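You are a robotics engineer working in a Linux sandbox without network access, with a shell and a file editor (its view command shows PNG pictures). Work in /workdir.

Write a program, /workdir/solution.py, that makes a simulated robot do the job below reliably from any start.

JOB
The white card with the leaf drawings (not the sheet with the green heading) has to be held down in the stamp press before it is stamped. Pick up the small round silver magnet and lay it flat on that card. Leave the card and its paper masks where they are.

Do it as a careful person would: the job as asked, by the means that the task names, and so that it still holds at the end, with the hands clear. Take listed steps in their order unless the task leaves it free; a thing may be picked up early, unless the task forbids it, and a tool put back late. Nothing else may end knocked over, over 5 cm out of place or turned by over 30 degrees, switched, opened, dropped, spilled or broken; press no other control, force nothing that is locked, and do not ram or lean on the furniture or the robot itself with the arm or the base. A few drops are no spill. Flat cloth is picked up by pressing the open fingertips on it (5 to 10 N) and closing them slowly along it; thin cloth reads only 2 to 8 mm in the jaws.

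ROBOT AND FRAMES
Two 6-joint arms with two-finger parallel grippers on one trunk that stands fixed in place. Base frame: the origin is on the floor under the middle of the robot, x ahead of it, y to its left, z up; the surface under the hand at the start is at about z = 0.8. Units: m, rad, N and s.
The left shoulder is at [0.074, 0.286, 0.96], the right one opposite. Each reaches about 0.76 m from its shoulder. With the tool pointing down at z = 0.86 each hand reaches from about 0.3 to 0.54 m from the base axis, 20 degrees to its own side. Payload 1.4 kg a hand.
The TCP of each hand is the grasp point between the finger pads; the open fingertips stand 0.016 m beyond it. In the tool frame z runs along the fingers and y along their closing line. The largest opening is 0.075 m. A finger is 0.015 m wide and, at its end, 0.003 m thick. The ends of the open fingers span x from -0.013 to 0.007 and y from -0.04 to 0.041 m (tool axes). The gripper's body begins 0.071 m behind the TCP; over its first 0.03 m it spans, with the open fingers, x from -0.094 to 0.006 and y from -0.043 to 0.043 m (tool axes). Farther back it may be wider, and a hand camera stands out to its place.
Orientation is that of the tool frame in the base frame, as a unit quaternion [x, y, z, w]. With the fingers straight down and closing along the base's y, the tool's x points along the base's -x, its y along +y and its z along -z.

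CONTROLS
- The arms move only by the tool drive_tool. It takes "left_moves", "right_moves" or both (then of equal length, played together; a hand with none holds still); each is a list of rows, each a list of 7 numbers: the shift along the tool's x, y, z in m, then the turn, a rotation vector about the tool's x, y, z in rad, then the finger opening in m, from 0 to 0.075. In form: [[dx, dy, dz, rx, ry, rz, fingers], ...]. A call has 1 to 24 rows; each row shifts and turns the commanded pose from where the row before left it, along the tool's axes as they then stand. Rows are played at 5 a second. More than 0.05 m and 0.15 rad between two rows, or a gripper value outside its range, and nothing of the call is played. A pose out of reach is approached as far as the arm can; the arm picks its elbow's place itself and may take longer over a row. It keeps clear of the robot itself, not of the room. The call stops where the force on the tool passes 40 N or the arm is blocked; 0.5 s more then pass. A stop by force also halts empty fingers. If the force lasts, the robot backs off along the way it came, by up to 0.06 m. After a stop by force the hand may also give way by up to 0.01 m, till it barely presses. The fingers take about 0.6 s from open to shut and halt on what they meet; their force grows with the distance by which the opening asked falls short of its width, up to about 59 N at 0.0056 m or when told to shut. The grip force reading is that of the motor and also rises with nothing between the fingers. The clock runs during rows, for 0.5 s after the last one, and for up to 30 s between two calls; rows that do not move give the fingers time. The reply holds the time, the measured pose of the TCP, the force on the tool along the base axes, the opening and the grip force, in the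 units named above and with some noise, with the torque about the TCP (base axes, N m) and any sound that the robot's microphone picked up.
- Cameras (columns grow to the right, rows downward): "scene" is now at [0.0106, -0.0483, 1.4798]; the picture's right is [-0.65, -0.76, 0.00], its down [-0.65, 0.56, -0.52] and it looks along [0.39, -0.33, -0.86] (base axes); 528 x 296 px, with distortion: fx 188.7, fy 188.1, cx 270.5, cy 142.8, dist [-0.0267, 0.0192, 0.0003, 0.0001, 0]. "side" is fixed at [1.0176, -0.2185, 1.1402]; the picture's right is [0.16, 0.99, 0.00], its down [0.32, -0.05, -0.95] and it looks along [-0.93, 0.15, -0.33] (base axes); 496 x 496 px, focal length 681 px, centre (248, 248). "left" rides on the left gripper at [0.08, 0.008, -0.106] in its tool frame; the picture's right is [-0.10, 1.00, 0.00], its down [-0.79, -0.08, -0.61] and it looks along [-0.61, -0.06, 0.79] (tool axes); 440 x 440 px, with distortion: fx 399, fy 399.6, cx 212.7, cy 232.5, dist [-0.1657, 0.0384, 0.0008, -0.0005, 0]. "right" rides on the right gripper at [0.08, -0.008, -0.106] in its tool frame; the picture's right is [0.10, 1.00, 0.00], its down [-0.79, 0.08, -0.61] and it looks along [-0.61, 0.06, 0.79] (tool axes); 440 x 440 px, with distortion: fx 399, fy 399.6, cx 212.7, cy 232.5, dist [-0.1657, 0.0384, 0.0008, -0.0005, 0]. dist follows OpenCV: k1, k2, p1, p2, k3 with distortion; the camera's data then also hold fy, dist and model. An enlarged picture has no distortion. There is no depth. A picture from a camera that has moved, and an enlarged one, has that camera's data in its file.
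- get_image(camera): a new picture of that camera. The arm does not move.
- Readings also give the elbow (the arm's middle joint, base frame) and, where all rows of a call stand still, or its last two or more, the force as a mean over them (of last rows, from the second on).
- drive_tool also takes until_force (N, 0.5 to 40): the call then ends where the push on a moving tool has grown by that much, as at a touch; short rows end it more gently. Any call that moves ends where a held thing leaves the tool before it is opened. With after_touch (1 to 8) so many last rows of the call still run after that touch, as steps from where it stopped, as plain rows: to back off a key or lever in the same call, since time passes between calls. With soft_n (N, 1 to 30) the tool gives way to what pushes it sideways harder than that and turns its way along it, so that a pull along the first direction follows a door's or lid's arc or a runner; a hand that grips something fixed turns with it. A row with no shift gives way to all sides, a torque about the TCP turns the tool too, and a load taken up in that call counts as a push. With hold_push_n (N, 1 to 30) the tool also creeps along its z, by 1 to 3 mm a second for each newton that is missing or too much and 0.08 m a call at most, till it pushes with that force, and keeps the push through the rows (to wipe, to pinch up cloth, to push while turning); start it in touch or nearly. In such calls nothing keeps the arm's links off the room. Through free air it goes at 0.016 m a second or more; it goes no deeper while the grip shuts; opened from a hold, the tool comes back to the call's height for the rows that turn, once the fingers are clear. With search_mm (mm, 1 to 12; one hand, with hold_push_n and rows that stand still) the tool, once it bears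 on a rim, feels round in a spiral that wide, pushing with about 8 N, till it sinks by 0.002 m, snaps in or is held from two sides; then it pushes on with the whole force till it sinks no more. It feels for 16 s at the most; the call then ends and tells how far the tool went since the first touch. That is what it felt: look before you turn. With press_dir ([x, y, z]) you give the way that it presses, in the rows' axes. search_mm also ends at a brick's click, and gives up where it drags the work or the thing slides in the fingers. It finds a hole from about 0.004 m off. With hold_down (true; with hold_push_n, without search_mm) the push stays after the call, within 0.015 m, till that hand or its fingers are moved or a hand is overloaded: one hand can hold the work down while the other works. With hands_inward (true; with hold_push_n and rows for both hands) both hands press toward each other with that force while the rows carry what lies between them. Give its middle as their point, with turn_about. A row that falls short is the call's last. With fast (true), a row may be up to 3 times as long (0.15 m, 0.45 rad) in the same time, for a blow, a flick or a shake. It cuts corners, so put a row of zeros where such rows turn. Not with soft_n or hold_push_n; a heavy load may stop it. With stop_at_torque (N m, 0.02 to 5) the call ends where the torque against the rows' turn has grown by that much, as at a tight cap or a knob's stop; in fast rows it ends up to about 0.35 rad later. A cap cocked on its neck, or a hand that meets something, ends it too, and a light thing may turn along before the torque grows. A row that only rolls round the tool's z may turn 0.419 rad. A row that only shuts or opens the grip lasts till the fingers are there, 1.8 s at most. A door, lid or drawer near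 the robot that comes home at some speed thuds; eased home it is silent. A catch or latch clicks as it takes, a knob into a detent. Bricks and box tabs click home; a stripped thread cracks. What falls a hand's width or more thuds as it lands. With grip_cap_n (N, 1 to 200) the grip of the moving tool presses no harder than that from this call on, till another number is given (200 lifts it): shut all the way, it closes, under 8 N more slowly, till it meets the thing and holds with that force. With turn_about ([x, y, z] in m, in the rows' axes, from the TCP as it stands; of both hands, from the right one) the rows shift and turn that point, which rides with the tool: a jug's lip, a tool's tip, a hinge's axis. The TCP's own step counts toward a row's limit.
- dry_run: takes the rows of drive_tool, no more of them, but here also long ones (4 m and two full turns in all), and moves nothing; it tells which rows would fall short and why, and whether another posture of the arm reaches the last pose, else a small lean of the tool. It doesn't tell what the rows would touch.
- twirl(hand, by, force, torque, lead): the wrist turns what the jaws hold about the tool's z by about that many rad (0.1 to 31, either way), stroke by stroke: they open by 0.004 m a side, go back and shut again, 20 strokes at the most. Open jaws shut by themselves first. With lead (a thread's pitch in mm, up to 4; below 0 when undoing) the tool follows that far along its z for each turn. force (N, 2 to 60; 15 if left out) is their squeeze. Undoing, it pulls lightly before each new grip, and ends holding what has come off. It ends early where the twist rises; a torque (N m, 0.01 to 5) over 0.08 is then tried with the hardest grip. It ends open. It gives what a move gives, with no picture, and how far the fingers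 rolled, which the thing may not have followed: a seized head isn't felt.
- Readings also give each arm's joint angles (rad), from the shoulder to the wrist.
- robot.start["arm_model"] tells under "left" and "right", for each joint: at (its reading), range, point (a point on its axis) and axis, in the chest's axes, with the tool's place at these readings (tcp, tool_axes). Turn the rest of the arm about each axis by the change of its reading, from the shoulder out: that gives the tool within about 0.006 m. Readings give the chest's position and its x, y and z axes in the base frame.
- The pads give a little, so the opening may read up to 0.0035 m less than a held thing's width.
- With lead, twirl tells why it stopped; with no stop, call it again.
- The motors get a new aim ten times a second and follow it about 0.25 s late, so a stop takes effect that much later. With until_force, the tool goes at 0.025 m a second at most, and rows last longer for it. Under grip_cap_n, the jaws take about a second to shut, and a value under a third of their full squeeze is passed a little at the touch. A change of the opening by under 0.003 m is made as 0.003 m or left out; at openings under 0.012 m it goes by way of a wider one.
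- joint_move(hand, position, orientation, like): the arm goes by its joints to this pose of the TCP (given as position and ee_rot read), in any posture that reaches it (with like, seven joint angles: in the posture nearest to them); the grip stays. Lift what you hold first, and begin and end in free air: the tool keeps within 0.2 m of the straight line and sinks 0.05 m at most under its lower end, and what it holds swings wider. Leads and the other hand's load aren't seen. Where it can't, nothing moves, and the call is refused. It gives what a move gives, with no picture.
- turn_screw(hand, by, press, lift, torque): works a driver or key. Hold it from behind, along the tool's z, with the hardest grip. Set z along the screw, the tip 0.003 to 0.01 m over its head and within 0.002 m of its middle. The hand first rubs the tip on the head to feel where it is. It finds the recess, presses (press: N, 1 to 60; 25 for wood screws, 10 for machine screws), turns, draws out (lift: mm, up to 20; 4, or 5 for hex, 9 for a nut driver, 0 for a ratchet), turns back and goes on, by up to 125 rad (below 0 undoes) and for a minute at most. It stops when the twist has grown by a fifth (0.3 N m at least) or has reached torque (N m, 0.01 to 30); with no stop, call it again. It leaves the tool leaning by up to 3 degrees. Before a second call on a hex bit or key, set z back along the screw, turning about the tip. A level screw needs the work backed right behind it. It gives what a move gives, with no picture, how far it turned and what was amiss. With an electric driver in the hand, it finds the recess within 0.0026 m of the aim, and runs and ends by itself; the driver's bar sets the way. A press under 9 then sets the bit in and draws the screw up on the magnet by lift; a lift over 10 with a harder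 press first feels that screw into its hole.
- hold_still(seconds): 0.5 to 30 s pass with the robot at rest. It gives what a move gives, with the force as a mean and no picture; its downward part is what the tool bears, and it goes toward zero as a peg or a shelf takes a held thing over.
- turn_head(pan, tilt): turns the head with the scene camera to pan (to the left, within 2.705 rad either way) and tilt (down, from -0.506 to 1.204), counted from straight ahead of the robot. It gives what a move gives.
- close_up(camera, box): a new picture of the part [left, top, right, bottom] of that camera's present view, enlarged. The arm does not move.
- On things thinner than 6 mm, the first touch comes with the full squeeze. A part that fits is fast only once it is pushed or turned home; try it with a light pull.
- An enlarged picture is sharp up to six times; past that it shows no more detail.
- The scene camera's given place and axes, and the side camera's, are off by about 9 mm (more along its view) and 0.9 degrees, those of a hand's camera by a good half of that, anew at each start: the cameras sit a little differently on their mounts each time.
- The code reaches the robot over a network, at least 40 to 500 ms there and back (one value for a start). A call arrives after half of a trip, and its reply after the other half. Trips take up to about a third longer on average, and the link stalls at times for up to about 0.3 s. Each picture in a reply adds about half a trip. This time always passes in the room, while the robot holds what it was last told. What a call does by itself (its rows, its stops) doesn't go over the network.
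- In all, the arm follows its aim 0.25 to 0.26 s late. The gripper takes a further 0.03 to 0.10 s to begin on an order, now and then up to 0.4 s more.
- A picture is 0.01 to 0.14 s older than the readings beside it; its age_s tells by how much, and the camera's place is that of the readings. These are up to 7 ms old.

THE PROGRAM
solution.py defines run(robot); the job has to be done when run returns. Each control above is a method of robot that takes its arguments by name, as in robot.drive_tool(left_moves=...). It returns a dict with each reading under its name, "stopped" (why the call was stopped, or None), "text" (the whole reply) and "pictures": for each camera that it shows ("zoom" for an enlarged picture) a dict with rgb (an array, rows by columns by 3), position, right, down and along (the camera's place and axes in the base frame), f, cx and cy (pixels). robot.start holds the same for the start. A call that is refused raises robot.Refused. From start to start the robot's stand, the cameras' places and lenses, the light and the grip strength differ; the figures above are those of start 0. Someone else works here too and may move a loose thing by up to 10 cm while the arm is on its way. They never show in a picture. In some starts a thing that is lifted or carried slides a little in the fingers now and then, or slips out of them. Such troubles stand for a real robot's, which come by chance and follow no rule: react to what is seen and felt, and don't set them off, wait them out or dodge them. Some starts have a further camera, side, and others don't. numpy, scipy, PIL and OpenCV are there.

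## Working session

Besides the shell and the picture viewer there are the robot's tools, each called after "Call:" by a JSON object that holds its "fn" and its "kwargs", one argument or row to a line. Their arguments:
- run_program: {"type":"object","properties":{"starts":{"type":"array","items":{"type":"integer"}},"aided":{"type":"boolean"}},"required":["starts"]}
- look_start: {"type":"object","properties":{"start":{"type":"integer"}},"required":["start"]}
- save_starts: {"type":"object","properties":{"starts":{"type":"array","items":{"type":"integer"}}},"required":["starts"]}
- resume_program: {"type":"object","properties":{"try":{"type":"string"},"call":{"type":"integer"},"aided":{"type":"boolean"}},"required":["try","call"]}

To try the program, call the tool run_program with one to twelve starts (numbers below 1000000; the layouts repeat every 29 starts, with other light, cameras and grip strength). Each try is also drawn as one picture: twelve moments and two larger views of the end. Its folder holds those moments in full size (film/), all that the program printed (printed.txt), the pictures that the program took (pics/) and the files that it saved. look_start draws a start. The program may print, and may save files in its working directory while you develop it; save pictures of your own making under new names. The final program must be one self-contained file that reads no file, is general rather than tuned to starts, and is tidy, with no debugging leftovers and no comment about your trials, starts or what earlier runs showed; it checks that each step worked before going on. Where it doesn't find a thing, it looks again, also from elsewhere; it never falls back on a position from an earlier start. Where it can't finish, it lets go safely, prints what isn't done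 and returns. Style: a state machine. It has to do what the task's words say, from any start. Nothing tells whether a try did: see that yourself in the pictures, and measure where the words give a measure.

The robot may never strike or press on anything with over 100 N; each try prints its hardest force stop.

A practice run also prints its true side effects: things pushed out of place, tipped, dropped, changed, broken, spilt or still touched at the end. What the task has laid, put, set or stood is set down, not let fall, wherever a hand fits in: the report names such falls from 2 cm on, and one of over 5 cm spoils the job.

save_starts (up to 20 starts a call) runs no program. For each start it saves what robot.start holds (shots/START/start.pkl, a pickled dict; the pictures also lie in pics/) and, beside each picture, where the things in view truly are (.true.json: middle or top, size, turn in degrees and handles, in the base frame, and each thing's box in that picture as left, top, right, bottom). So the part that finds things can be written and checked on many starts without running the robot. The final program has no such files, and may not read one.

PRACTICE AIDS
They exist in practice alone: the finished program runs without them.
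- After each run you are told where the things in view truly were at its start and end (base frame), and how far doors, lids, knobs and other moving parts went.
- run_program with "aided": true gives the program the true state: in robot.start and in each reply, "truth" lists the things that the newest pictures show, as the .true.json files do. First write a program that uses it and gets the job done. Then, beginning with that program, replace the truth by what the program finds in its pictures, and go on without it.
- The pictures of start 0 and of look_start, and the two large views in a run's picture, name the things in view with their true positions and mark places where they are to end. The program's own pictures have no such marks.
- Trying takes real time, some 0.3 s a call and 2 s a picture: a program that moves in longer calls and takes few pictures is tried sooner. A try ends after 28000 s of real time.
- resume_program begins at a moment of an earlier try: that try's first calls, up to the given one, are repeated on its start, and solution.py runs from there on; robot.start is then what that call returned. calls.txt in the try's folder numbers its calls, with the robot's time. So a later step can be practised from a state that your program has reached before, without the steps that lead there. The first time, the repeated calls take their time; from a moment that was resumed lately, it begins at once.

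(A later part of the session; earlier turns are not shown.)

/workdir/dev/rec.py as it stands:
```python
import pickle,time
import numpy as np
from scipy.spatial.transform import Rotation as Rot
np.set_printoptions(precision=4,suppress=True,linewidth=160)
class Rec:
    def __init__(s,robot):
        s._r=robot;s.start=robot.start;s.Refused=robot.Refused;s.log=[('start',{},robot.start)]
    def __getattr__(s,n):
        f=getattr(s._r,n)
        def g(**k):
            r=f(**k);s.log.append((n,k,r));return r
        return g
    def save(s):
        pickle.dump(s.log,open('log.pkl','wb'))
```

View /workdir/runs/002_start2/film.png

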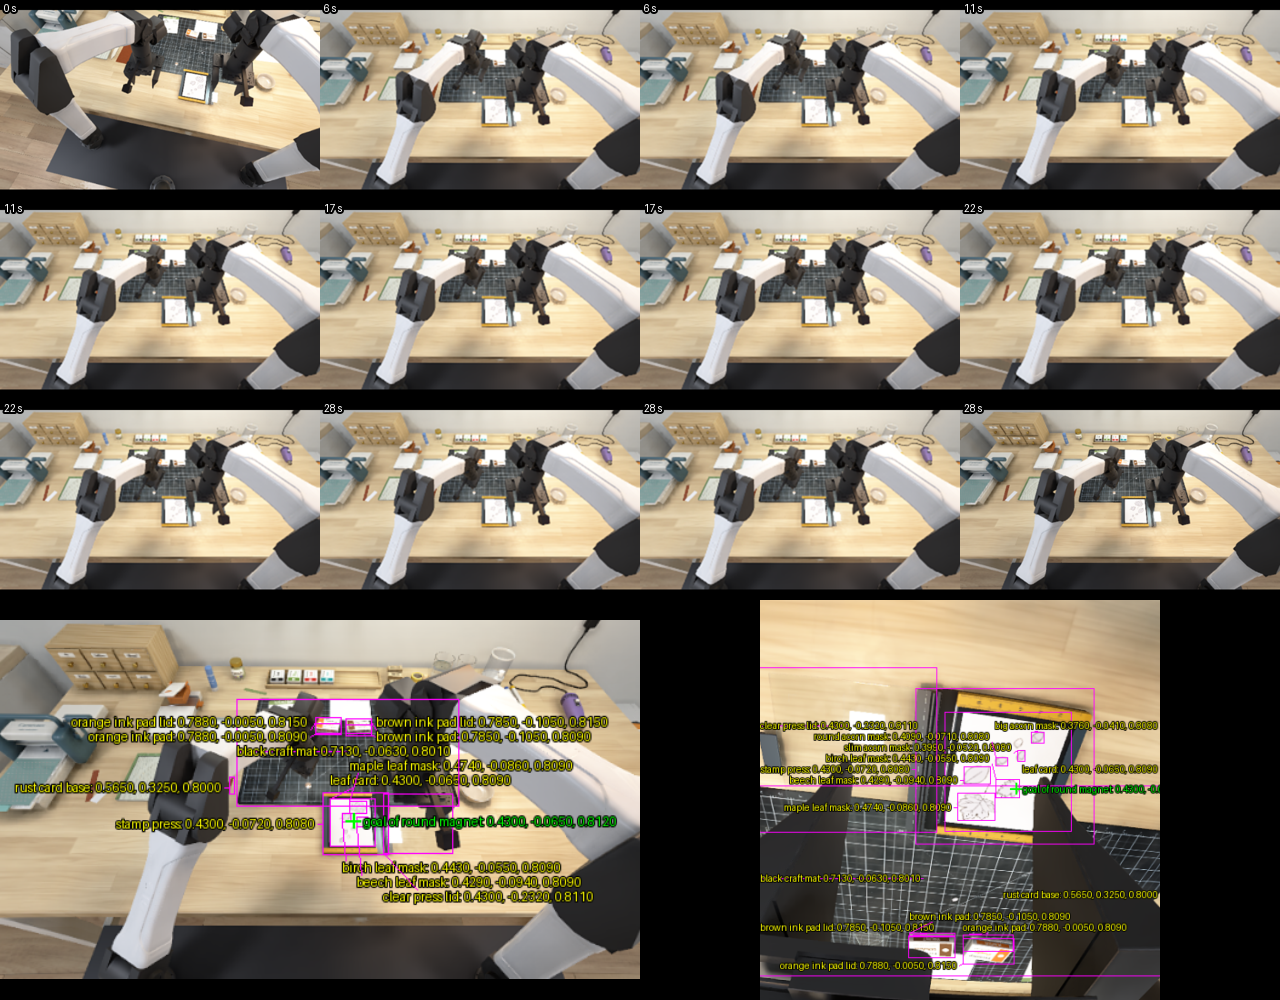

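```bash
cd /workdir; cat > dev/mont.py <<'E'
import sys
from PIL import Image,ImageDraw
import numpy as np
def mont(ims,n,out,size=None,labels=None):
    ims=[Image.open(i).convert('RGB') if isinstance(i,str) else Image.fromarray(np.asarray(i)).convert('RGB') for i in ims]
    if size: ims=[i.resize((size,int(i.height*size/i.width))) for i in ims]
    w=max(i.width for i in ims);h=max(i.height for i in ims)
    m=Image.new('RGB',(w*n,h*((len(ims)+n-1)//n)))
    for k,i in enumerate(ims):
        if labels: ImageDraw.Draw(i).text((3,3),str(labels[k]),fill=(0,255,0))
        m.paste(i,((k%n)*w,(k//n)*h))
    m.save(out)
if __name__=='__main__': mont(sys.argv[2:],int(sys.argv[1]),'/tmp/m.png')
E
python3 dev/mont.py 3 runs/002_start2/pics/0{02,11,12,20,26}_zoom.png
```

```text
(no output)
```

View /tmp/m.png

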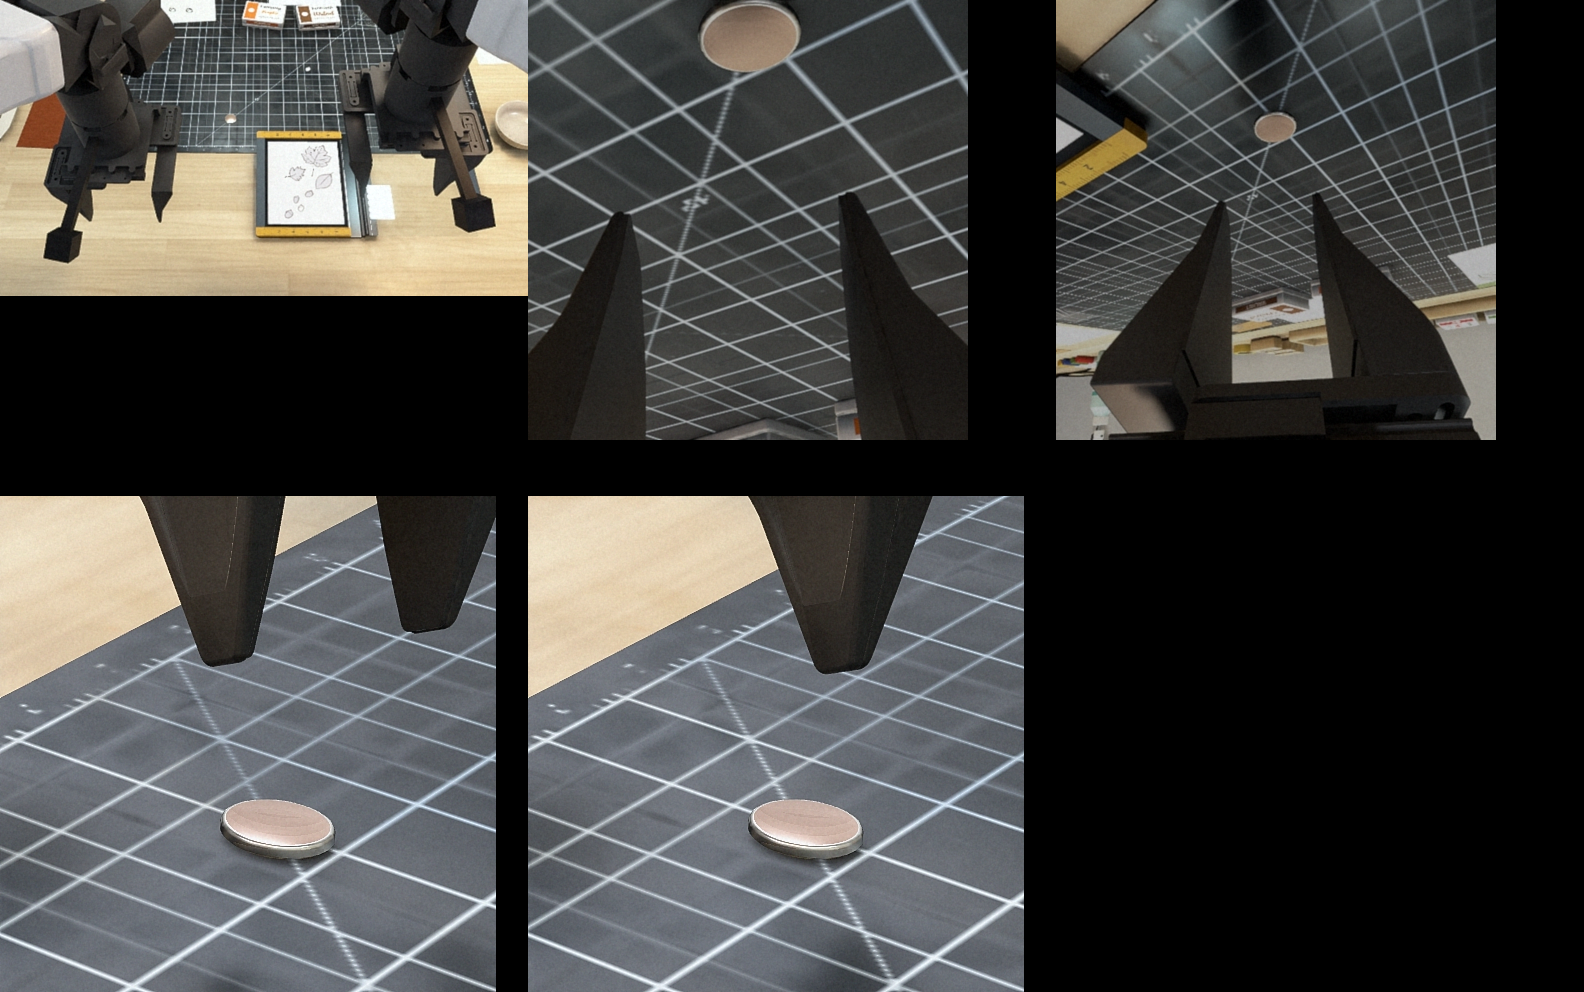

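```bash
cd /workdir; cat > dev/exp2.py <<'E'
def tool(yaw,tilt):
    return Rot.from_euler('ZY',[yaw,-tilt]).as_matrix()@np.diag([-1.,1,-1])
OUT=open('out.txt','w')
def pr(*a): print(*a,file=OUT,flush=True)
def run(robot):
    robot=Rec(robot)
    try: go(robot)
    finally: robot.save()
def go(robot):
    T={t['name']:t for t in robot.start['truth']}
    m=np.array(T['round magnet']['centre']);card=np.array(T['leaf card']['centre'])
    h='left' if m[1]>0 else 'right';sy=.3 if h=='left' else -.3
    st={'p':np.array(robot.start[h+'_position']),'R':Rot.from_quat(robot.start[h+'_ee_rot']).as_matrix()}
    def mv(p,R,g,step=.03,still=0,**k):
        p=np.array(p);rv=Rot.from_matrix(st['R'].T@R).as_rotvec();d=p-st['p']
        n=int(max(1,np.ceil(np.linalg.norm(d)/step-1e-6),np.ceil(np.linalg.norm(rv)/.12)))
        rows=[];Rc=st['R']
        for i in range(n):
            rows.append([*map(float,Rc.T@d/n),*map(float,rv/n),g]);Rc=Rc@Rot.from_rotvec(rv/n).as_matrix()
        rows+=[[0,0,0,0,0,0,g]]*still
        r=robot.drive_tool(**{h+'_moves':rows},**k)
        st['p'],st['R']=p,R
        show(r)
        return r
    def show(r):
        p,R=st['p'],st['R']
        pr('t',r['t'],'cmd',p,'err',(1000*(np.array(r[h+'_position'])-p)).round(1),np.degrees(Rot.from_matrix(Rot.from_quat(r[h+'_ee_rot']).as_matrix()@R.T).as_rotvec()).round(1),r.get(h+'_mean force',r[h+'_wrist_force']),r[h+'_finger_gap'],r['stopped'])
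    def side(m):
        if 'side' not in robot.start['pictures']: return
        c=robot.start['pictures']['side'];d=m+[0,0,.01]-c['position'];u=c['cx']+c['f']*(d@c['right'])/(d@c['along']);v=min(450,c['cy']+c['f']*(d@c['down'])/(d@c['along']))
        robot.close_up(camera='side',box=[int(u-45),int(v-45),int(u+45),int(v+45)])
    def wide(): return robot.close_up(camera=h,box=[40,0,400,360])
    def near(): return robot.close_up(camera=h,box=[130,100,310,280])
    r=robot.turn_head(pan=0,tilt=0.95)
    robot.get_image(camera='scene')
    robot.close_up(camera='scene',box=[150,70,390,205])
    r=robot.close_up(camera='scene',box=[210,100,330,168]);pr(r.keys())
    R0=tool(0,0)
    for g in [.075,.045,.015]:
        mv([.27,sy*.7,.92],R0,g,still=2);robot.close_up(camera=h,box=[70,40,370,340])
    pr(robot.dry_run(**{h+'_moves':[[0,0,0,0,0,0,.05]]}))
    yaw=np.arctan2(m[1]-sy,m[0]-.06);R=tool(yaw,np.radians(22));z=R[:,2]
    fw=np.array([np.cos(yaw),np.sin(yaw),0])
    mv(m+[0,0,.09]-.05*fw,R,.04,still=2);wide();near()
    for i in range(4): show(robot.hold_still(seconds=.7))
    mv(m+[0,0,.05]-.02*fw,R,.04,step=.01,still=2);wide();near()
    for i in range(3): mv(st['p'],R,.04,still=1)
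    for dz in [.035,.025,.02,.015,.01,.005,0]:
        mv(m+[0,0,dz],R,.04,step=.0025,still=2)
        if dz in (.035,.02,.01,0): wide();near();side(m)
    for i in range(3): show(robot.hold_still(seconds=1))
    mv(m,R,0,still=2);near();side(m)
    mv(m+[0,0,.05],R,0,step=.005,still=2);wide();near();side(m+[0,0,.02])
    spot=card+[.045,.03,0]
    yaw=np.arctan2(spot[1]-sy,spot[0]-.06);R=tool(yaw,np.radians(22))
    mv(spot+[0,0,.05],R,0,step=.01,still=2);wide();near();robot.get_image(camera=h)
    robot.close_up(camera='scene',box=[150,70,390,205])
    for dz in [.03,.02,.015,.01,.005]:
        mv(spot+[0,0,dz],R,0,step=.0025,still=2)
    wide();near();side(spot)
    mv(st['p'],R,.03,still=2);near();side(spot)
    mv(spot+[0,0,.06],R,.03,step=.005,still=2);wide();near();side(spot)
E
cat dev/rec.py dev/exp2.py > solution.py
```

```text
(no output)
```

Call:
{"fn": "run_program", "kwargs": {
  "starts": [0,1,2,4],
  "aided": true
}}

```text
start 0: the program ran to its end; ended at 69 s after 73 calls; force stops 0; side effects: none; picture: runs/003_start0/film.png
truly, at the start (base frame, m): round magnet middle [0.55, -0.05, 0.803], turned -90.0 degrees; leaf card middle [0.43, -0.165, 0.809], turned -90.0 degrees; big acorn mask middle [0.376, -0.141, 0.808], turned -90.0 degrees; round acorn mask middle [0.409, -0.171, 0.808], turned -90.0 degrees; slim acorn mask middle [0.399, -0.152, 0.808], turned -90.0 degrees; beech leaf mask middle [0.429, -0.194, 0.809], turned -90.0 degrees; clear press lid middle [0.43, -0.332, 0.811], turned to 180.6 degrees (shut 0.0, open 180.0); stamp press middle [0.43, -0.172, 0.808], turned -90.0 degrees; birch leaf mask middle [0.443, -0.155, 0.809], turned -90.0 degrees; maple leaf mask middle [0.474, -0.186, 0.809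], turned -90.0 degrees; bent tweezers middle [0.577, -0.367, 0.81], turned 7.0 degrees; tweezers leg middle [0.573, -0.361, 0.807], turned to -0.0 degrees (shut 0.0, open 4.0); rust card base middle [0.565, 0.225, 0.8], turned -93.0 degrees; scrap dish middle [0.525, -0.515, 0.815], turned -90.0 degrees; bone folder middle [0.576, 0.312, 0.803], turned -2.0 degrees
truly, at the end (base frame, m): round magnet middle [0.473, -0.129, 0.81], turned -94.0 degrees; leaf card middle [0.43, -0.165, 0.809], turned -90.0 degrees; birch leaf mask middle [0.443, -0.155, 0.809], turned -90.0 degrees; maple leaf mask middle [0.474, -0.186, 0.809], turned -90.0 degrees; stamp press middle [0.43, -0.172, 0.808], turned -90.0 degrees; round acorn mask middle [0.409, -0.171, 0.808], turned -90.0 degrees; slim acorn mask middle [0.399, -0.152, 0.808], turned -90.0 degrees; beech leaf mask middle [0.429, -0.194, 0.809], turned -90.0 degrees; big acorn mask middle [0.376, -0.141, 0.808], turned -90.0 degrees; small acorn mask middle [0.662, -0.182, 0.802], turned -115.0 degrees; clear press lid middle [0.43, -0.332, 0.811], turned to 180.6 degrees (shut 0.0, open 180.0); black craft mat middle [0.713, -0.163, 0.801], turned -90.0 degrees; orange ink pad lid middle [0.788, -0.105, 0.815], turned -99.0 degrees; orange ink pad middle [0.788, -0.105, 0.809], turned -99.0 degrees; brown ink pad lid middle [0.785, -0.205, 0.815], turned -84.0 degrees; brown ink pad middle [0.785, -0.205, 0.809], turned -84.0 degrees
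truly, parts that move: clear press lid turns from 0 (shut) to 180 (open) degrees: 180.6 at the start, 180.6 to 180.6 on the way, 180.6 at the end; tweezers leg turns from 0 (shut) to 4 (open) degrees: -0 at the start, -0 to -0 on the way, -0 at the end

start 1: the program ran to its end; ended at 68 s after 73 calls; force stops 0; side effects: none; picture: runs/003_start1/film.png
truly, at the start (base frame, m): round magnet middle [0.55, 0.1, 0.803], turned -90.0 degrees; leaf card middle [0.43, -0.015, 0.809], turned -90.0 degrees; clear press lid middle [0.43, -0.182, 0.811], turned to 180.6 degrees (shut 0.0, open 180.0); round acorn mask middle [0.409, -0.021, 0.808], turned -90.0 degrees; beech leaf mask middle [0.429, -0.044, 0.809], turned -90.0 degrees; big acorn mask middle [0.376, 0.009, 0.808], turned -90.0 degrees; slim acorn mask middle [0.399, -0.002, 0.808], turned -90.0 degrees; stamp press middle [0.43, -0.022, 0.808], turned -90.0 degrees; birch leaf mask middle [0.443, -0.005, 0.809], turned -90.0 degrees; maple leaf mask middle [0.474, -0.036, 0.809], turned -90.0 degrees; bent tweezers middle [0.577, -0.217, 0.81], turned 7.0 degrees; tweezers leg middle [0.573, -0.211, 0.807], turned to -0.0 degrees (shut 0.0, open 4.0); scrap dish middle [0.525, -0.365, 0.815], turned -90.0 degrees; rust card base middle [0.565, 0.375, 0.8], turned -93.0 degrees
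truly, at the end (base frame, m): round magnet middle [0.24, 0.173, 0.801], turned 25.0 degrees; leaf card middle [0.429, -0.016, 0.808], turned -90.0 degrees; birch leaf mask middle [0.442, -0.007, 0.809], turned -90.0 degrees; maple leaf mask middle [0.473, -0.037, 0.809], turned -90.0 degrees; stamp press middle [0.431, -0.021, 0.808], turned -90.0 degrees; beech leaf mask middle [0.429, -0.045, 0.809], turned -90.0 degrees; round acorn mask middle [0.408, -0.022, 0.808], turned -90.0 degrees; slim acorn mask middle [0.398, -0.003, 0.808], turned -90.0 degrees; big acorn mask middle [0.375, 0.008, 0.808], turned -90.0 degrees; clear press lid middle [0.431, -0.18, 0.811], turned to 180.6 degrees (shut 0.0, open 180.0); black craft mat middle [0.714, -0.013, 0.801], turned -90.0 degrees; tweezers leg middle [0.573, -0.211, 0.807], turned to -0.0 degrees (shut 0.0, open 4.0); bent tweezers middle [0.577, -0.218, 0.81], turned 7.0 degrees; orange ink pad lid middle [0.788, 0.045, 0.815], turned -99.0 degrees; orange ink pad middle [0.788, 0.045, 0.809], turned -99.0 degrees; brown ink pad lid middle [0.785, -0.055, 0.815], turned -84.0 degrees
truly, parts that move: clear press lid turns from 0 (shut) to 180 (open) degrees: 180.6 at the start, 180.6 to 180.6 on the way, 180.6 at the end; tweezers leg turns from 0 (shut) to 4 (open) degrees: -0 at the start, -0 to -0 on the way, -0 at the end

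start 2: the program ran to its end; ended at 85 s after 73 calls; force stops 0; side effects: none; picture: runs/003_start2/film.png
truly, at the start (base frame, m): round magnet middle [0.55, 0.05, 0.803], turned -90.0 degrees; leaf card middle [0.43, -0.065, 0.809], turned -90.0 degrees; big acorn mask middle [0.376, -0.041, 0.808], turned -90.0 degrees; round acorn mask middle [0.409, -0.071, 0.808], turned -90.0 degrees; slim acorn mask middle [0.399, -0.052, 0.808], turned -90.0 degrees; beech leaf mask middle [0.429, -0.094, 0.809], turned -90.0 degrees; clear press lid middle [0.43, -0.232, 0.811], turned to 180.6 degrees (shut 0.0, open 180.0); stamp press middle [0.43, -0.072, 0.808], turned -90.0 degrees; birch leaf mask middle [0.443, -0.055, 0.809], turned -90.0 degrees; maple leaf mask middle [0.474, -0.086, 0.809], turned -90.0 degrees; rust card base middle [0.565, 0.325, 0.8], turned -93.0 degrees; scrap dish middle [0.525, -0.415, 0.815], turned -90.0 degrees; bone folder middle [0.576, 0.412, 0.803], turned -2.0 degrees
truly, at the end (base frame, m): round magnet middle [0.52, 0.055, 0.803], turned -65.0 degrees; leaf card middle [0.43, -0.066, 0.809], turned -90.0 degrees; birch leaf mask middle [0.443, -0.056, 0.809], turned -90.0 degrees; maple leaf mask middle [0.474, -0.086, 0.809], turned -90.0 degrees; stamp press middle [0.43, -0.073, 0.808], turned -90.0 degrees; beech leaf mask middle [0.429, -0.095, 0.809], turned -90.0 degrees; round acorn mask middle [0.408, -0.072, 0.808], turned -90.0 degrees; slim acorn mask middle [0.399, -0.053, 0.808], turned -90.0 degrees; big acorn mask middle [0.376, -0.042, 0.808], turned -90.0 degrees; small acorn mask middle [0.662, -0.082, 0.802], turned -115.0 degrees; clear press lid middle [0.43,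 -0.232, 0.811], turned to 180.6 degrees (shut 0.0, open 180.0); black craft mat middle [0.714, -0.063, 0.801], turned -90.0 degrees; tweezers leg middle [0.573, -0.261, 0.807], turned to -0.0 degrees (shut 0.0, open 4.0); bent tweezers middle [0.577, -0.267, 0.81], turned 7.0 degrees; orange ink pad lid middle [0.788, -0.005, 0.815], turned -99.0 degrees; orange ink pad middle [0.788, -0.005, 0.809], turned -99.0 degrees
truly, parts that move: clear press lid turns from 0 (shut) to 180 (open) degrees: 180.6 at the start, 180.6 to 180.6 on the way, 180.6 at the end; tweezers leg turns from 0 (shut) to 4 (open) degrees: -0 at the start, -0 to -0 on the way, -0 at the end

start 4: the program ran to its end; ended at 63 s after 73 calls; force stops 0; side effects: none; picture: runs/003_start4/film.png
truly, at the start (base frame, m): round magnet middle [0.55, 0.1, 0.803], turned -90.0 degrees; leaf card middle [0.43, -0.015, 0.809], turned -90.0 degrees; round acorn mask middle [0.409, -0.021, 0.808], turned -90.0 degrees; beech leaf mask middle [0.429, -0.044, 0.809], turned -90.0 degrees; clear press lid middle [0.43, -0.182, 0.811], turned to 180.6 degrees (shut 0.0, open 180.0); big acorn mask middle [0.376, 0.009, 0.808], turned -90.0 degrees; slim acorn mask middle [0.399, -0.002, 0.808], turned -90.0 degrees; stamp press middle [0.43, -0.022, 0.808], turned -90.0 degrees; birch leaf mask middle [0.443, -0.005, 0.809], turned -90.0 degrees; maple leaf mask middle [0.474, -0.036, 0.809], turned -90.0 degrees; bent tweezers middle [0.577, -0.217, 0.81], turned 7.0 degrees; tweezers leg middle [0.573, -0.211, 0.807], turned to -0.0 degrees (shut 0.0, open 4.0); scrap dish middle [0.525, -0.365, 0.815], turned -90.0 degrees; woodgrain stamp middle [0.62, -0.268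, 0.804], turned -87.0 degrees; small acorn mask middle [0.662, -0.033, 0.802], turned -115.0 degrees; rust card base middle [0.565, 0.375, 0.8], turned -93.0 degrees
truly, at the end (base frame, m): round magnet middle [0.477, 0.019, 0.811], turned -102.0 degrees; leaf card middle [0.431, -0.014, 0.809], turned -90.0 degrees; birch leaf mask middle [0.443, -0.005, 0.809], turned -90.0 degrees; maple leaf mask middle [0.474, -0.035, 0.809], turned -90.0 degrees; stamp press middle [0.43, -0.022, 0.808], turned -90.0 degrees; round acorn mask middle [0.409, -0.02, 0.808], turned -90.0 degrees; beech leaf mask middle [0.43, -0.043, 0.809], turned -90.0 degrees; slim acorn mask middle [0.399, -0.001, 0.808], turned -90.0 degrees; big acorn mask middle [0.376, 0.01, 0.808], turned -90.0 degrees; clear press lid middle [0.43, -0.181, 0.811], turned to 180.6 degrees (shut 0.0, open 180.0); black craft mat middle [0.714, -0.013, 0.801], turned -90.0 degrees; tweezers leg middle [0.573, -0.211, 0.807], turned to -0.0 degrees (shut 0.0, open 4.0); bent tweezers middle [0.577, -0.218, 0.81], turned 7.0 degrees; orange ink pad lid middle [0.788, 0.045, 0.815], turned -99.0 degrees; orange ink pad middle [0.788, 0.045, 0.809], turned -99.0 degrees; woodgrain stamp middle [0.62, -0.268, 0.804], turned -87.0 degrees
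truly, parts that move: clear press lid turns from 0 (shut) to 180 (open) degrees: 180.6 at the start, 180.6 to 180.6 on the way, 180.6 at the end; tweezers leg turns from 0 (shut) to 4 (open) degrees: -0 at the start, -0 to -0 on the way, -0 at the end
```

```bash
cd /workdir; ls runs; cat runs/003*/out.txt runs/004*/out.txt | cut -c1-500
```

```text
002_start2
003_start0
003_start1
003_start2
003_start4
dict_keys(['stopped', 'text', '4.33 times; it has an f, cx and cy of its own', 'truth', 'pictures'])
t 4.2 cmd [ 0.27 -0.21  0.92] err [0.5 0.  0. ] [0.  0.6 0.2] [3.59, 0.7, 0.6] 0.075 None
t 5.9 cmd [ 0.27 -0.21  0.92] err [ 0.2 -0.1 -0.2] [0.  0.5 0.2] [3.52, 0.51, 0.84] 0.045 None
t 7.8 cmd [ 0.27 -0.21  0.92] err [ 0.1 -0.1 -0.2] [0.  0.5 0.2] [2.43, 0.46, -0.08] 0.015 None
{'stopped': None, 'text': 'every row is in reach', 'every row is in reach': '', 'truth': [{'name': 'round magnet', 'centre': [0.55, -0.05, 0.803], 'size': [0.019, 0.019, 0.002], 'yaw': -90.0, 'tilt': 0, 'foot_top_z': [0.802, 0.804]}, {'name': 'leaf card', 'centre': [0.43, -0.165, 0.809], 'size': [0.108, 0.14, 0.0], 'yaw': -90.0, 'tilt': 1, 'foot_top_z': [0.807, 0.81]}, {'name': 'big acorn mask', 'centre': [0.376, -0.141, 0.808], 'size': [0.011, 0.013, 0.0], 'yaw': -90.0, 'tilt': 1, 'foot_top_z':
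t 11.3 cmd [ 0.5055 -0.0727  0.893 ] err [-2.2 -2.9  2.3] [ 0.   0.1 -0.5] [-6.77, -3.61, -1.09] 0.04 None
t 13.1 cmd [ 0.5055 -0.0727  0.893 ] err [-2.1 -2.8  2.3] [ 0.   0.1 -0.5] [-5.19, -3.13, -0.82] 0.04 None
t 14.5 cmd [ 0.5055 -0.0727  0.893 ] err [-2.1 -2.7  2.3] [ 0.   0.1 -0.5] [-5.57, -2.87, -0.95] 0.04 None
t 15.8 cmd [ 0.5055 -0.0727  0.893 ] err [-2.1 -2.6  2.4] [ 0.   0.1 -0.5] [-5.44, -3.26, -0.8] 0.04 None
t 17.2 cmd [ 0.5055 -0.0727  0.893 ] err [-2.  -2.6  2.4] [ 0.   0.1 -0.5] [-5.02, -2.83, -0.53] 0.04 None
t 19.2 cmd [ 0.5322 -0.0591  0.853 ] err [-1.8 -2.3  2.9] [-0.2  0.3 -0.4] [-8.58, -4.79, -0.85] 0.04 None
t 20.8 cmd [ 0.5322 -0.0591  0.853 ] err [-1.8 -2.2  3. ] [-0.2  0.3 -0.4] [-5.65, -3.11, -0.45] 0.04 None
t 21.9 cmd [ 0.5322 -0.0591  0.853 ] err [-1.7 -2.2  3. ] [-0.2  0.3 -0.4] [-5.91, -3.26, -0.21] 0.04 None
t 23.0 cmd [ 0.5322 -0.0591  0.853 ] err [-1.7 -2.1  3. ] [-0.2  0.3 -0.4] [-5.73, -3.16, 0.0] 0.04 None
t 26.1 cmd [ 0.55  -0.05   0.838] err [ 0.6 -1.   4.2] [ 0.2 -0.3 -0.4] [-9.67, -4.97, -0.43] 0.04 None
t 28.6 cmd [ 0.55  -0.05   0.828] err [ 2.8 -0.2  8.8] [ 0.3 -0.7 -0.4] [-2.6, -1.16, 1.4] 0.04 None
t 30.1 cmd [ 0.55  -0.05   0.823] err [2.8 0.3 9.7] [ 0.3 -0.7 -0.4] [0.49, 0.18, 2.11] 0.04 None
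t 32.2 cmd [ 0.55  -0.05   0.818] err [2.3 0.  8.7] [ 0.2 -0.5 -0.3] [-0.87, -0.73, 1.32] 0.04 None
t 33.7 cmd [ 0.55  -0.05   0.813] err [2.6 0.  9.2] [ 0.3 -0.6 -0.4] [-0.51, -0.69, 1.92] 0.04 None
t 35.9 cmd [ 0.55  -0.05   0.808] err [3.2 0.3 9.7] [ 0.4 -0.7 -0.4] [0.0, 0.01, 1.86] 0.04 None
t 37.4 cmd [ 0.55  -0.05   0.803] err [ 3.4  0.5 12.7] [ 0.3 -0.8 -0.4] [5.72, 2.51, 4.29] 0.04 None
t 39.8 cmd [ 0.55  -0.05   0.803] err [ 3.4  0.6 12.7] [ 0.3 -0.8 -0.4] [4.23, 1.96, 4.33] 0.04 None
t 41.4 cmd [ 0.55  -0.05   0.803] err [ 3.4  0.6 12.7] [ 0.3 -0.8 -0.4] [4.19, 2.03, 4.08] 0.04 None
t 43.1 cmd [ 0.55  -0.05   0.803] err [ 3.4  0.6 12.7] [ 0.3 -0.8 -0.4] [4.14, 1.82, 4.22] 0.04 None
t 44.6 cmd [ 0.55  -0.05   0.803] err [ 5.  -2.  12.4] [-0.4 -1.1 -0.3] [-0.75, -0.96, 2.39] 0.0168 None
t 48.1 cmd [ 0.55  -0.05   0.853] err [ -0.9  -3.3 -12.1] [-1.   0.9 -0.2] [-2.32, -1.52, -1.98] 0.0168 None
t 52.4 cmd [ 0.475 -0.135  0.859] err [-0.9  1.2 -4.9] [-0.4  0.5  0.2] [6.23, 2.81, -0.36] 0.0168 None
t 56.0 cmd [ 0.475 -0.135  0.839] err [2.5 2.3 6.4] [ 0.2 -0.8  0.2] [0.35, 0.16, 1.7] 0.0168 None
t 57.9 cmd [ 0.475 -0.135  0.829] err [2.6 2.4 6.3] [ 0.1 -0.6  0.2] [0.13, 0.47, 1.67] 0.0168 None
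t 59.4 cmd [ 0.475 -0.135  0.824] err [2.5 2.4 6.1] [ 0.1 -0.6  0.2] [-0.22, 0.29, 1.64] 0.0168 None
t 60.8 cmd [ 0.475 -0.135  0.819] err [2.4 2.3 6.3] [ 0.1 -0.6  0.2] [-0.84, 0.09, 1.69] 0.0168 None
t 62.3 cmd [ 0.475 -0.135  0.814] err [2.7 2.2 7.6] [ 0.2 -0.8  0.2] [0.4, 0.43, 3.15] 0.0168 None
t 64.5 cmd [ 0.475 -0.135  0.814] err [3.  3.1 7.9] [ 0.4 -0.7  0.2] [-3.53, -1.11, 1.66] 0.0298 None
t 68.3 cmd [ 0.475 -0.135  0.869] err [-1.6  1.1 -8.5] [-0.5  1.2  0.3] [0.23, 0.02, -3.2] 0.0298 None
dict_keys(['stopped', 'text', '4.33 times; it has an f, cx and cy of its own', 'truth', 'pictures'])
t 3.9 cmd [0.27 0.21 0.92] err [ 0.6 -1.  -0.5] [-0.3  0.2  0.2] [3.89, -2.35, 0.87] 0.0751 None
t 5.6 cmd [0.27 0.21 0.92] err [ 0.3 -0.5 -0.5] [0.  0.2 0.1] [0.9, -0.58, 0.33] 0.0449 None
t 7.3 cmd [0.27 0.21 0.92] err [ 0.2 -0.7 -0.8] [-0.1  0.2  0.1] [0.33, -0.43, 0.04] 0.0151 None
{'stopped': None, 'text': 'every row is in reach', 'every row is in reach': '', 'truth': [{'name': 'round magnet', 'centre': [0.55, 0.1, 0.803], 'size': [0.019, 0.019, 0.002], 'yaw': -90.0, 'tilt': 0, 'foot_top_z': [0.802, 0.804]}, {'name': 'leaf card', 'centre': [0.43, -0.015, 0.809], 'size': [0.108, 0.14, 0.0], 'yaw': -90.0, 'tilt': 1, 'foot_top_z': [0.807, 0.81]}, {'name': 'clear press lid', 'centre': [0.43, -0.182, 0.811], 'handles': [[0.43, -0.267, 0.809]], 'moves': 'turns', 'axis': [1.0, 0
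t 10.6 cmd [0.5037 0.1189 0.893 ] err [0.2 1.4 2.8] [ 0.2 -0.4  0.4] [-7.04, 3.24, -1.2] 0.04 None
t 12.4 cmd [0.5037 0.1189 0.893 ] err [0.3 1.2 2.9] [ 0.2 -0.4  0.4] [-5.6, 2.58, -1.09] 0.04 None
t 13.8 cmd [0.5037 0.1189 0.893 ] err [0.3 1.2 2.9] [ 0.2 -0.4  0.4] [-5.46, 2.42, -0.9] 0.04 None
t 15.1 cmd [0.5037 0.1189 0.893 ] err [0.4 1.1 2.9] [ 0.2 -0.4  0.3] [-5.29, 2.45, -1.09] 0.04 None
t 16.5 cmd [0.5037 0.1189 0.893 ] err [0.4 1.  3. ] [ 0.2 -0.4  0.3] [-5.17, 2.36, -0.67] 0.04 None
t 18.5 cmd [0.5315 0.1076 0.853 ] err [-2.3  1.7  3.2] [ 0.3 -0.   0.2] [-7.05, 2.91, -0.22] 0.04 None
t 20.1 cmd [0.5315 0.1076 0.853 ] err [-2.2  1.6  3.2] [ 0.3 -0.   0.2] [-5.59, 2.05, -0.31] 0.04 None
t 21.1 cmd [0.5315 0.1076 0.853 ] err [-2.2  1.6  3.2] [ 0.3 -0.1  0.2] [-5.55, 1.9, -0.48] 0.04 None
t 22.1 cmd [0.5315 0.1076 0.853 ] err [-2.1  1.5  3.2] [ 0.3 -0.1  0.2] [-5.27, 2.32, -0.33] 0.04 None
t 25.2 cmd [0.55  0.1   0.838] err [1.3 0.7 3.1] [ 0.1 -0.8  0.3] [-10.01, 4.19, -0.47] 0.04 None
t 27.8 cmd [0.55  0.1   0.828] err [ 2.7 -0.3  8.8] [-0.  -0.9  0.2] [1.53, -0.31, 1.49] 0.04 None
t 29.3 cmd [0.55  0.1   0.823] err [2.5 0.  8.8] [-0.  -1.   0.2] [1.3, -0.48, 1.78] 0.04 None
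t 31.4 cmd [0.55  0.1   0.818] err [ 1.7 -0.1  8.4] [ 0.2 -0.7  0.2] [-3.55, 1.62, 1.33] 0.04 None
t 32.9 cmd [0.55  0.1   0.813] err [ 3.  -0.6 10.1] [-0.  -0.9  0.2] [3.73, -1.28, 3.72] 0.04 None
t 35.0 cmd [0.55  0.1   0.808] err [ 3.1 -0.5 14.8] [-0.1 -0.9  0.1] [4.13, -1.34, 6.09] 0.04 None
t 36.5 cmd [0.55  0.1   0.803] err [ 3.  -0.7 19.1] [-0.1 -1.   0.1] [4.87, -1.61, 8.12] 0.04 None
t 38.9 cmd [0.55  0.1   0.803] err [ 3.  -0.7 19.1] [-0.1 -1.   0.1] [4.46, -1.9, 7.4] 0.04 None
t 40.5 cmd [0.55  0.1   0.803] err [ 3.  -0.8 19.1] [-0.1 -1.   0.1] [4.68, -1.4, 7.2] 0.04 None
t 42.2 cmd [0.55  0.1   0.803] err [ 3.  -0.8 19.1] [-0.1 -1.   0.1] [4.38, -1.62, 7.28] 0.04 None
t 43.8 cmd [0.55  0.1   0.803] err [ 4.3 -5.1 19.1] [-1.3 -1.1  0. ] [1.77, -0.97, 5.73] 0.0165 None
t 47.4 cmd [0.55  0.1   0.853] err [ -4.9  -0.4 -12.8] [ 0.2  1.4 -0.1] [-0.03, 0.2, -2.84] 0.0162 None
t 51.5 cmd [0.475 0.015 0.859] err [ 0.   2.3 -6.8] [0.5 0.6 0.3] [8.51, -5.65, -0.34] 0.0162 None
t 55.1 cmd [0.475 0.015 0.839] err [ 2.6 -0.5  5.6] [-0.3 -0.4  0.2] [1.23, -0.59, 1.23] 0.0162 None
t 57.0 cmd [0.475 0.015 0.829] err [ 3.6 -1.3  8.4] [-0.4 -0.7  0.2] [0.14, 0.38, 1.37] 0.0162 None
t 58.2 cmd [0.475 0.015 0.824] err [ 3.  -2.4  7.4] [-0.6 -0.4  0. ] [-0.83, 1.13, 1.9] 0.0 stopped in row 4 (left hand): the held thing left the tool; the commanded pose is now the measured one
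t 59.7 cmd [0.475 0.015 0.819] err [ 4.9 -3.2 12.7] [-0.9 -0.9  0.2] [1.43, -1.04, 1.29] 0.0 None
t 61.2 cmd [0.475 0.015 0.814] err [ 4.4 -3.3 16.5] [-1.  -0.9  0.1] [1.02, -0.46, 2.91] 0.0 None
t 63.3 cmd [0.475 0.015 0.814] err [ 9.   1.  16.9] [-0.1 -1.7  0.7] [-1.77, 2.13, 2.6] 0.0299 None
t 67.0 cmd [0.475 0.015 0.869] err [ 2.9  1.5 -3.4] [0.6 0.3 0.2] [-0.73, 0.55, -2.76] 0.0299 None
dict_keys(['stopped', 'text', '4.33 times; it has an f, cx and cy of its own', 'truth', 'pictures'])
t 4.8 cmd [0.27 0.21 0.92] err [-0.1  0.  -0.7] [0.5 0.5 0.1] [3.4, -2.65, 0.81] 0.0749 None
t 6.9 cmd [0.27 0.21 0.92] err [ 0.   0.  -0.3] [0.3 0.3 0.1] [3.13, -1.74, 0.61] 0.0449 None
t 9.0 cmd [0.27 0.21 0.92] err [ 0.   0.  -0.9] [0.5 0.1 0.1] [2.9, -2.11, 0.55] 0.0148 None
{'stopped': None, 'text': 'every row is in reach', 'every row is in reach': '', 'truth': [{'name': 'round magnet', 'centre': [0.55, 0.05, 0.803], 'size': [0.019, 0.019, 0.002], 'yaw': -90.0, 'tilt': 0, 'foot_top_z': [0.802, 0.804]}, {'name': 'leaf card', 'centre': [0.43, -0.065, 0.809], 'size': [0.108, 0.14, 0.0], 'yaw': -90.0, 'tilt': 1, 'foot_top_z': [0.807, 0.81]}, {'name': 'big acorn mask', 'centre': [0.376, -0.041, 0.808], 'size': [0.011, 0.013, 0.0], 'yaw': -90.0, 'tilt': 1, 'foot_top_z': 
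t 13.1 cmd [0.5055 0.0727 0.893 ] err [-6.6  2.8  1.5] [0.2 0.2 0.7] [-7.01, 4.15, -0.99] 0.0402 None
t 15.6 cmd [0.5055 0.0727 0.893 ] err [-6.4  2.8  1.5] [0.2 0.  0.7] [-5.13, 2.79, -0.67] 0.0402 None
t 17.1 cmd [0.5055 0.0727 0.893 ] err [-6.4  2.7  1.5] [0.2 0.2 0.6] [-4.96, 2.74, -0.49] 0.0402 None
t 18.7 cmd [0.5055 0.0727 0.893 ] err [-6.3  2.6  1.5] [0.2 0.2 0.6] [-4.84, 2.86, -0.4] 0.0402 None
t 20.2 cmd [0.5055 0.0727 0.893 ] err [-6.3  2.6  1.5] [0.2 0.  0.7] [-4.7, 2.52, -0.46] 0.0402 None
t 22.4 cmd [0.5322 0.0591 0.853 ] err [-4.   1.7  3.6] [0.3 0.1 0.5] [-8.08, 4.29, -0.62] 0.0402 None
t 24.7 cmd [0.5322 0.0591 0.853 ] err [-3.9  1.6  3.7] [0.3 0.1 0.5] [-5.81, 2.75, -0.43] 0.0402 None
t 25.9 cmd [0.5322 0.0591 0.853 ] err [-3.8  1.6  3.7] [0.3 0.1 0.5] [-5.51, 2.94, -0.78] 0.0402 None
t 27.1 cmd [0.5322 0.0591 0.853 ] err [-3.8  1.6  3.7] [0.3 0.1 0.5] [-5.63, 2.45, 0.17] 0.0402 None
t 30.3 cmd [0.55  0.05  0.838] err [0.2 0.6 4.6] [-0.  -0.5  0.4] [-9.19, 4.39, -0.53] 0.0402 None
t 34.0 cmd [0.55  0.05  0.828] err [0.8 0.4 6.6] [-0.  -0.5  0.4] [0.8, -0.68, 1.47] 0.0402 None
t 35.6 cmd [0.55  0.05  0.823] err [ 1.7  0.3 10.3] [-0.1 -0.9  0.3] [0.15, -0.29, 1.92] 0.0402 None
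t 38.8 cmd [0.55  0.05  0.818] err [ 1.8 -0.4  8.1] [ 0.  -0.5  0.3] [-1.02, 0.72, 1.04] 0.0402 None
t 40.5 cmd [0.55  0.05  0.813] err [1.4 0.4 7.6] [ 0.  -0.5  0.3] [1.7, -1.32, 1.62] 0.0402 None
t 43.7 cmd [0.55  0.05  0.808] err [ 1.4  0.2 10. ] [ 0.  -0.5  0.3] [-2.89, 1.22, 2.28] 0.0402 None
t 45.4 cmd [0.55  0.05  0.803] err [ 1.1 -0.2 14.8] [ 0.  -0.5  0.3] [1.36, -0.73, 4.8] 0.0402 None
t 48.7 cmd [0.55  0.05  0.803] err [ 1.1 -0.2 14.8] [ 0.  -0.5  0.3] [2.04, -1.2, 4.42] 0.0402 None
t 50.6 cmd [0.55  0.05  0.803] err [ 1.1 -0.2 14.8] [ 0.  -0.5  0.3] [2.02, -1.11, 4.27] 0.0402 None
t 52.4 cmd [0.55  0.05  0.803] err [ 1.1 -0.2 14.8] [ 0.  -0.5  0.3] [1.95, -0.99, 4.24] 0.0402 None
t 54.1 cmd [0.55  0.05  0.803] err [ 2.1 -5.3 14.3] [-1.2 -0.8  0.1] [1.2, -1.09, 2.81] 0.0 None
t 58.3 cmd [0.55  0.05  0.853] err [-1.7 -1.5 -6.8] [-0.1  0.9 -0. ] [-3.85, 2.05, -2.09] 0.0 None
t 63.5 cmd [ 0.475 -0.035  0.859] err [ 0.6  2.5 -7.5] [0.5 0.7 0.2] [2.33, -1.7, -1.14] 0.0 None
t 68.5 cmd [ 0.475 -0.035  0.839] err [2.1 0.8 3.8] [0.1 0.1 0.2] [3.01, -2.18, 1.11] 0.0 None
t 70.5 cmd [ 0.475 -0.035  0.829] err [2.6 0.2 6.9] [-0.2 -0.2  0.2] [-3.2, 3.5, 0.75] 0.0 None
t 72.2 cmd [ 0.475 -0.035  0.824] err [ 3.9 -1.   9.1] [-0.4 -0.6  0.2] [1.41, -0.48, 1.99] 0.0 None
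t 73.8 cmd [ 0.475 -0.035  0.819] err [ 3.  -0.4  9.3] [-0.4 -0.5  0.2] [0.52, 0.09, 1.64] 0.0 None
t 75.4 cmd [ 0.475 -0.035  0.814] err [ 3.9 -1.  11.8] [-0.4 -0.6  0.2] [-0.3, 0.03, 2.86] 0.0 None
t 78.5 cmd [ 0.475 -0.035  0.814] err [ 5.7 -0.7 11.9] [-0.4 -1.1  0.2] [1.36, -0.73, 2.48] 0.03 None
t 83.0 cmd [ 0.475 -0.035  0.869] err [  0.3   3.5 -10.3] [1.  0.7 0.3] [-0.45, 0.71, -2.24] 0.03 None
dict_keys(['stopped', 'text', '4.33 times; it has an f, cx and cy of its own', 'truth', 'pictures'])
t 3.4 cmd [0.27 0.21 0.92] err [ 2.3 -1.6  1. ] [-0.3  0.2  0.1] [2.12, -1.83, 1.38] 0.075 None
t 5.0 cmd [0.27 0.21 0.92] err [ 2.2 -1.1  0.7] [-0.3  0.2  0.2] [2.55, -1.68, 1.25] 0.045 None
t 6.5 cmd [0.27 0.21 0.92] err [ 2.1 -1.1  0.6] [-0.3  0.2  0.2] [1.99, -1.4, 1.2] 0.0149 None
{'stopped': None, 'text': 'every row is in reach', 'every row is in reach': '', 'truth': [{'name': 'round magnet', 'centre': [0.55, 0.1, 0.803], 'size': [0.019, 0.019, 0.002], 'yaw': -90.0, 'tilt': 0, 'foot_top_z': [0.802, 0.804]}, {'name': 'leaf card', 'centre': [0.43, -0.015, 0.809], 'size': [0.108, 0.14, 0.0], 'yaw': -90.0, 'tilt': 1, 'foot_top_z': [0.807, 0.81]}, {'name': 'round acorn mask', 'centre': [0.409, -0.021, 0.808], 'size': [0.011, 0.011, 0.0], 'yaw': -90.0, 'tilt': 1, 'foot_top_z':
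t 9.6 cmd [0.5037 0.1189 0.893 ] err [-0.1  1.   2.8] [ 0.1 -0.1  0.5] [-5.82, 2.43, -1.48] 0.04 None
t 11.2 cmd [0.5037 0.1189 0.893 ] err [-0.   1.1  2.6] [ 0.1 -0.1  0.5] [-4.7, 2.07, -0.62] 0.04 None
t 12.5 cmd [0.5037 0.1189 0.893 ] err [-0.   1.   2.7] [ 0.1 -0.1  0.5] [-4.67, 2.22, -0.84] 0.04 None
t 13.8 cmd [0.5037 0.1189 0.893 ] err [-0.   1.   2.7] [ 0.1 -0.1  0.5] [-4.49, 2.1, -0.37] 0.04 None
t 15.1 cmd [0.5037 0.1189 0.893 ] err [0.1 0.9 2.7] [ 0.1 -0.1  0.5] [-4.48, 2.25, -0.45] 0.04 None
t 17.1 cmd [0.5315 0.1076 0.853 ] err [-1.5  2.1  3.6] [ 0.3 -0.   0.3] [-7.94, 2.84, -0.23] 0.04 None
t 18.4 cmd [0.5315 0.1076 0.853 ] err [-1.4  2.   3.6] [ 0.3 -0.   0.3] [-5.5, 2.39, -0.02] 0.04 None
t 19.4 cmd [0.5315 0.1076 0.853 ] err [-1.4  2.   3.7] [ 0.3 -0.   0.3] [-5.72, 2.37, -0.19] 0.04 None
t 20.4 cmd [0.5315 0.1076 0.853 ] err [-1.4  2.   3.7] [ 0.3 -0.   0.3] [-5.17, 2.21, -0.2] 0.04 None
t 23.4 cmd [0.55  0.1   0.838] err [0.3 1.1 4.1] [ 0.1 -0.4  0.3] [-8.02, 3.72, -0.44] 0.04 None
t 25.8 cmd [0.55  0.1   0.828] err [2.3 0.5 8.2] [-0.1 -0.8  0.3] [0.67, -0.13, 1.57] 0.04 None
t 27.1 cmd [0.55  0.1   0.823] err [2.7 0.3 8.6] [-0.1 -0.6  0.3] [-1.93, 0.9, 1.32] 0.04 None
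t 29.0 cmd [0.55  0.1   0.818] err [2.3 0.1 8.4] [-0.1 -0.6  0.3] [1.8, -0.41, 1.64] 0.04 None
t 30.4 cmd [0.55  0.1   0.813] err [2.8 0.1 9.2] [-0.1 -0.6  0.3] [-1.99, 1.15, 1.49] 0.04 None
t 32.5 cmd [0.55  0.1   0.808] err [ 2.8  0.2 12.1] [-0.1 -0.8  0.3] [0.66, -0.12, 3.07] 0.04 None
t 33.9 cmd [0.55  0.1   0.803] err [ 2.9  0.2 16.8] [-0.1 -0.8  0.3] [3.46, -1.64, 6.68] 0.04 None
t 35.9 cmd [0.55  0.1   0.803] err [ 2.9  0.2 16.8] [-0.1 -0.8  0.3] [3.52, -1.69, 5.44] 0.04 None
t 37.5 cmd [0.55  0.1   0.803] err [ 2.9  0.2 16.8] [-0.1 -0.8  0.3] [3.21, -1.23, 5.67] 0.04 None
t 39.1 cmd [0.55  0.1   0.803] err [ 2.9  0.2 16.8] [-0.1 -0.8  0.3] [3.31, -1.37, 5.59] 0.04 None
t 40.5 cmd [0.55  0.1   0.803] err [ 5.7  5.1 16.2] [ 0.6 -1.6  0.5] [-0.7, 1.22, 4.39] 0.0167 None
t 43.9 cmd [0.55  0.1   0.853] err [ -1.5   3.4 -11.1] [0.8 0.9 0.1] [1.0, -0.25, -2.67] 0.0167 None
t 47.7 cmd [0.475 0.015 0.859] err [ 0.9  2.1 -5.9] [0.5 0.8 0.3] [6.55, -3.7, -0.48] 0.0167 None
t 50.9 cmd [0.475 0.015 0.839] err [2.9 0.3 5.5] [-0.1 -0.2  0.2] [-0.07, 0.8, 1.17] 0.0167 None
t 52.7 cmd [0.475 0.015 0.829] err [ 3.2 -0.4  8.3] [-0.4 -0.5  0.3] [-0.14, 0.07, 1.92] 0.0164 None
t 54.1 cmd [0.475 0.015 0.824] err [ 3.3 -0.7  9.4] [-0.4 -0.6  0.2] [0.33, 0.04, 2.2] 0.0164 None
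t 55.5 cmd [0.475 0.015 0.819] err [ 4.2 -1.1  9.3] [-0.3 -0.7  0.1] [0.55, 0.16, 2.35] 0.0164 None
t 56.9 cmd [0.475 0.015 0.814] err [ 4.5 -1.1 13.9] [-0.3 -0.8  0.1] [1.57, -1.13, 4.64] 0.0164 None
t 58.7 cmd [0.475 0.015 0.814] err [ 4.3 -2.7 14.1] [-0.6 -1.   0.1] [0.23, -0.16, 3.85] 0.0304 None
t 62.2 cmd [0.475 0.015 0.869] err [-0.8  0.7 -9.9] [ 0.8  1.  -0. ] [0.03, 0.07, -2.66] 0.0304 Nonecat: 'runs/004*/out.txt': No such file or directory
```

```bash
cd /workdir; cat > dev/showlog.py <<'E'
import sys,pickle
sys.path.insert(0,'/workdir/dev')
from mont import mont
def load(run): return pickle.load(open(f'/workdir/runs/{run}/log.pkl','rb'))
def pics(log): return [(i,k.get('camera'),list(r['pictures'].values())[0]) for i,(n,k,r) in enumerate(log) if n in('close_up','get_image')]
if __name__=='__main__':
    ims=[];lab=[]
    for run in sys.argv[1].split(','):
        P=pics(load(run))
        if len(sys.argv)<3: print([(i,c) for i,c,p in P]);continue
        sel=eval(sys.argv[2])
        for i,c,p in P:
            if i in sel: ims.append(p['rgb']);lab.append(f'{run} {i}')
    if ims: mont(ims,int(sys.argv[3]),'/tmp/m.png',size=int(sys.argv[4]),labels=lab)
E
python3 dev/showlog.py 003_start1
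```

```text
[(2, 'scene'), (3, 'scene'), (4, 'scene'), (6, 'left'), (8, 'left'), (10, 'left'), (13, 'left'), (14, 'left'), (20, 'left'), (21, 'left'), (26, 'left'), (27, 'left'), (28, 'side'), (31, 'left'), (32, 'left'), (33, 'side'), (36, 'left'), (37, 'left'), (38, 'side'), (41, 'left'), (42, 'left'), (43, 'side'), (48, 'left'), (49, 'side'), (51, 'left'), (52, 'left'), (53, 'side'), (55, 'left'), (56, 'left'), (57, 'left'), (58, 'scene'), (64, 'left'), (65, 'left'), (66, 'side'), (68, 'left'), (69, 'side'), (71, 'left'), (72, 'left'), (73, 'side')]
```

```bash
cd /workdir; python3 dev/showlog.py 003_start0,003_start1,003_start2,003_start4 "[27,42,43,48,52,53]" 6 320
```

```text
(no output)
```

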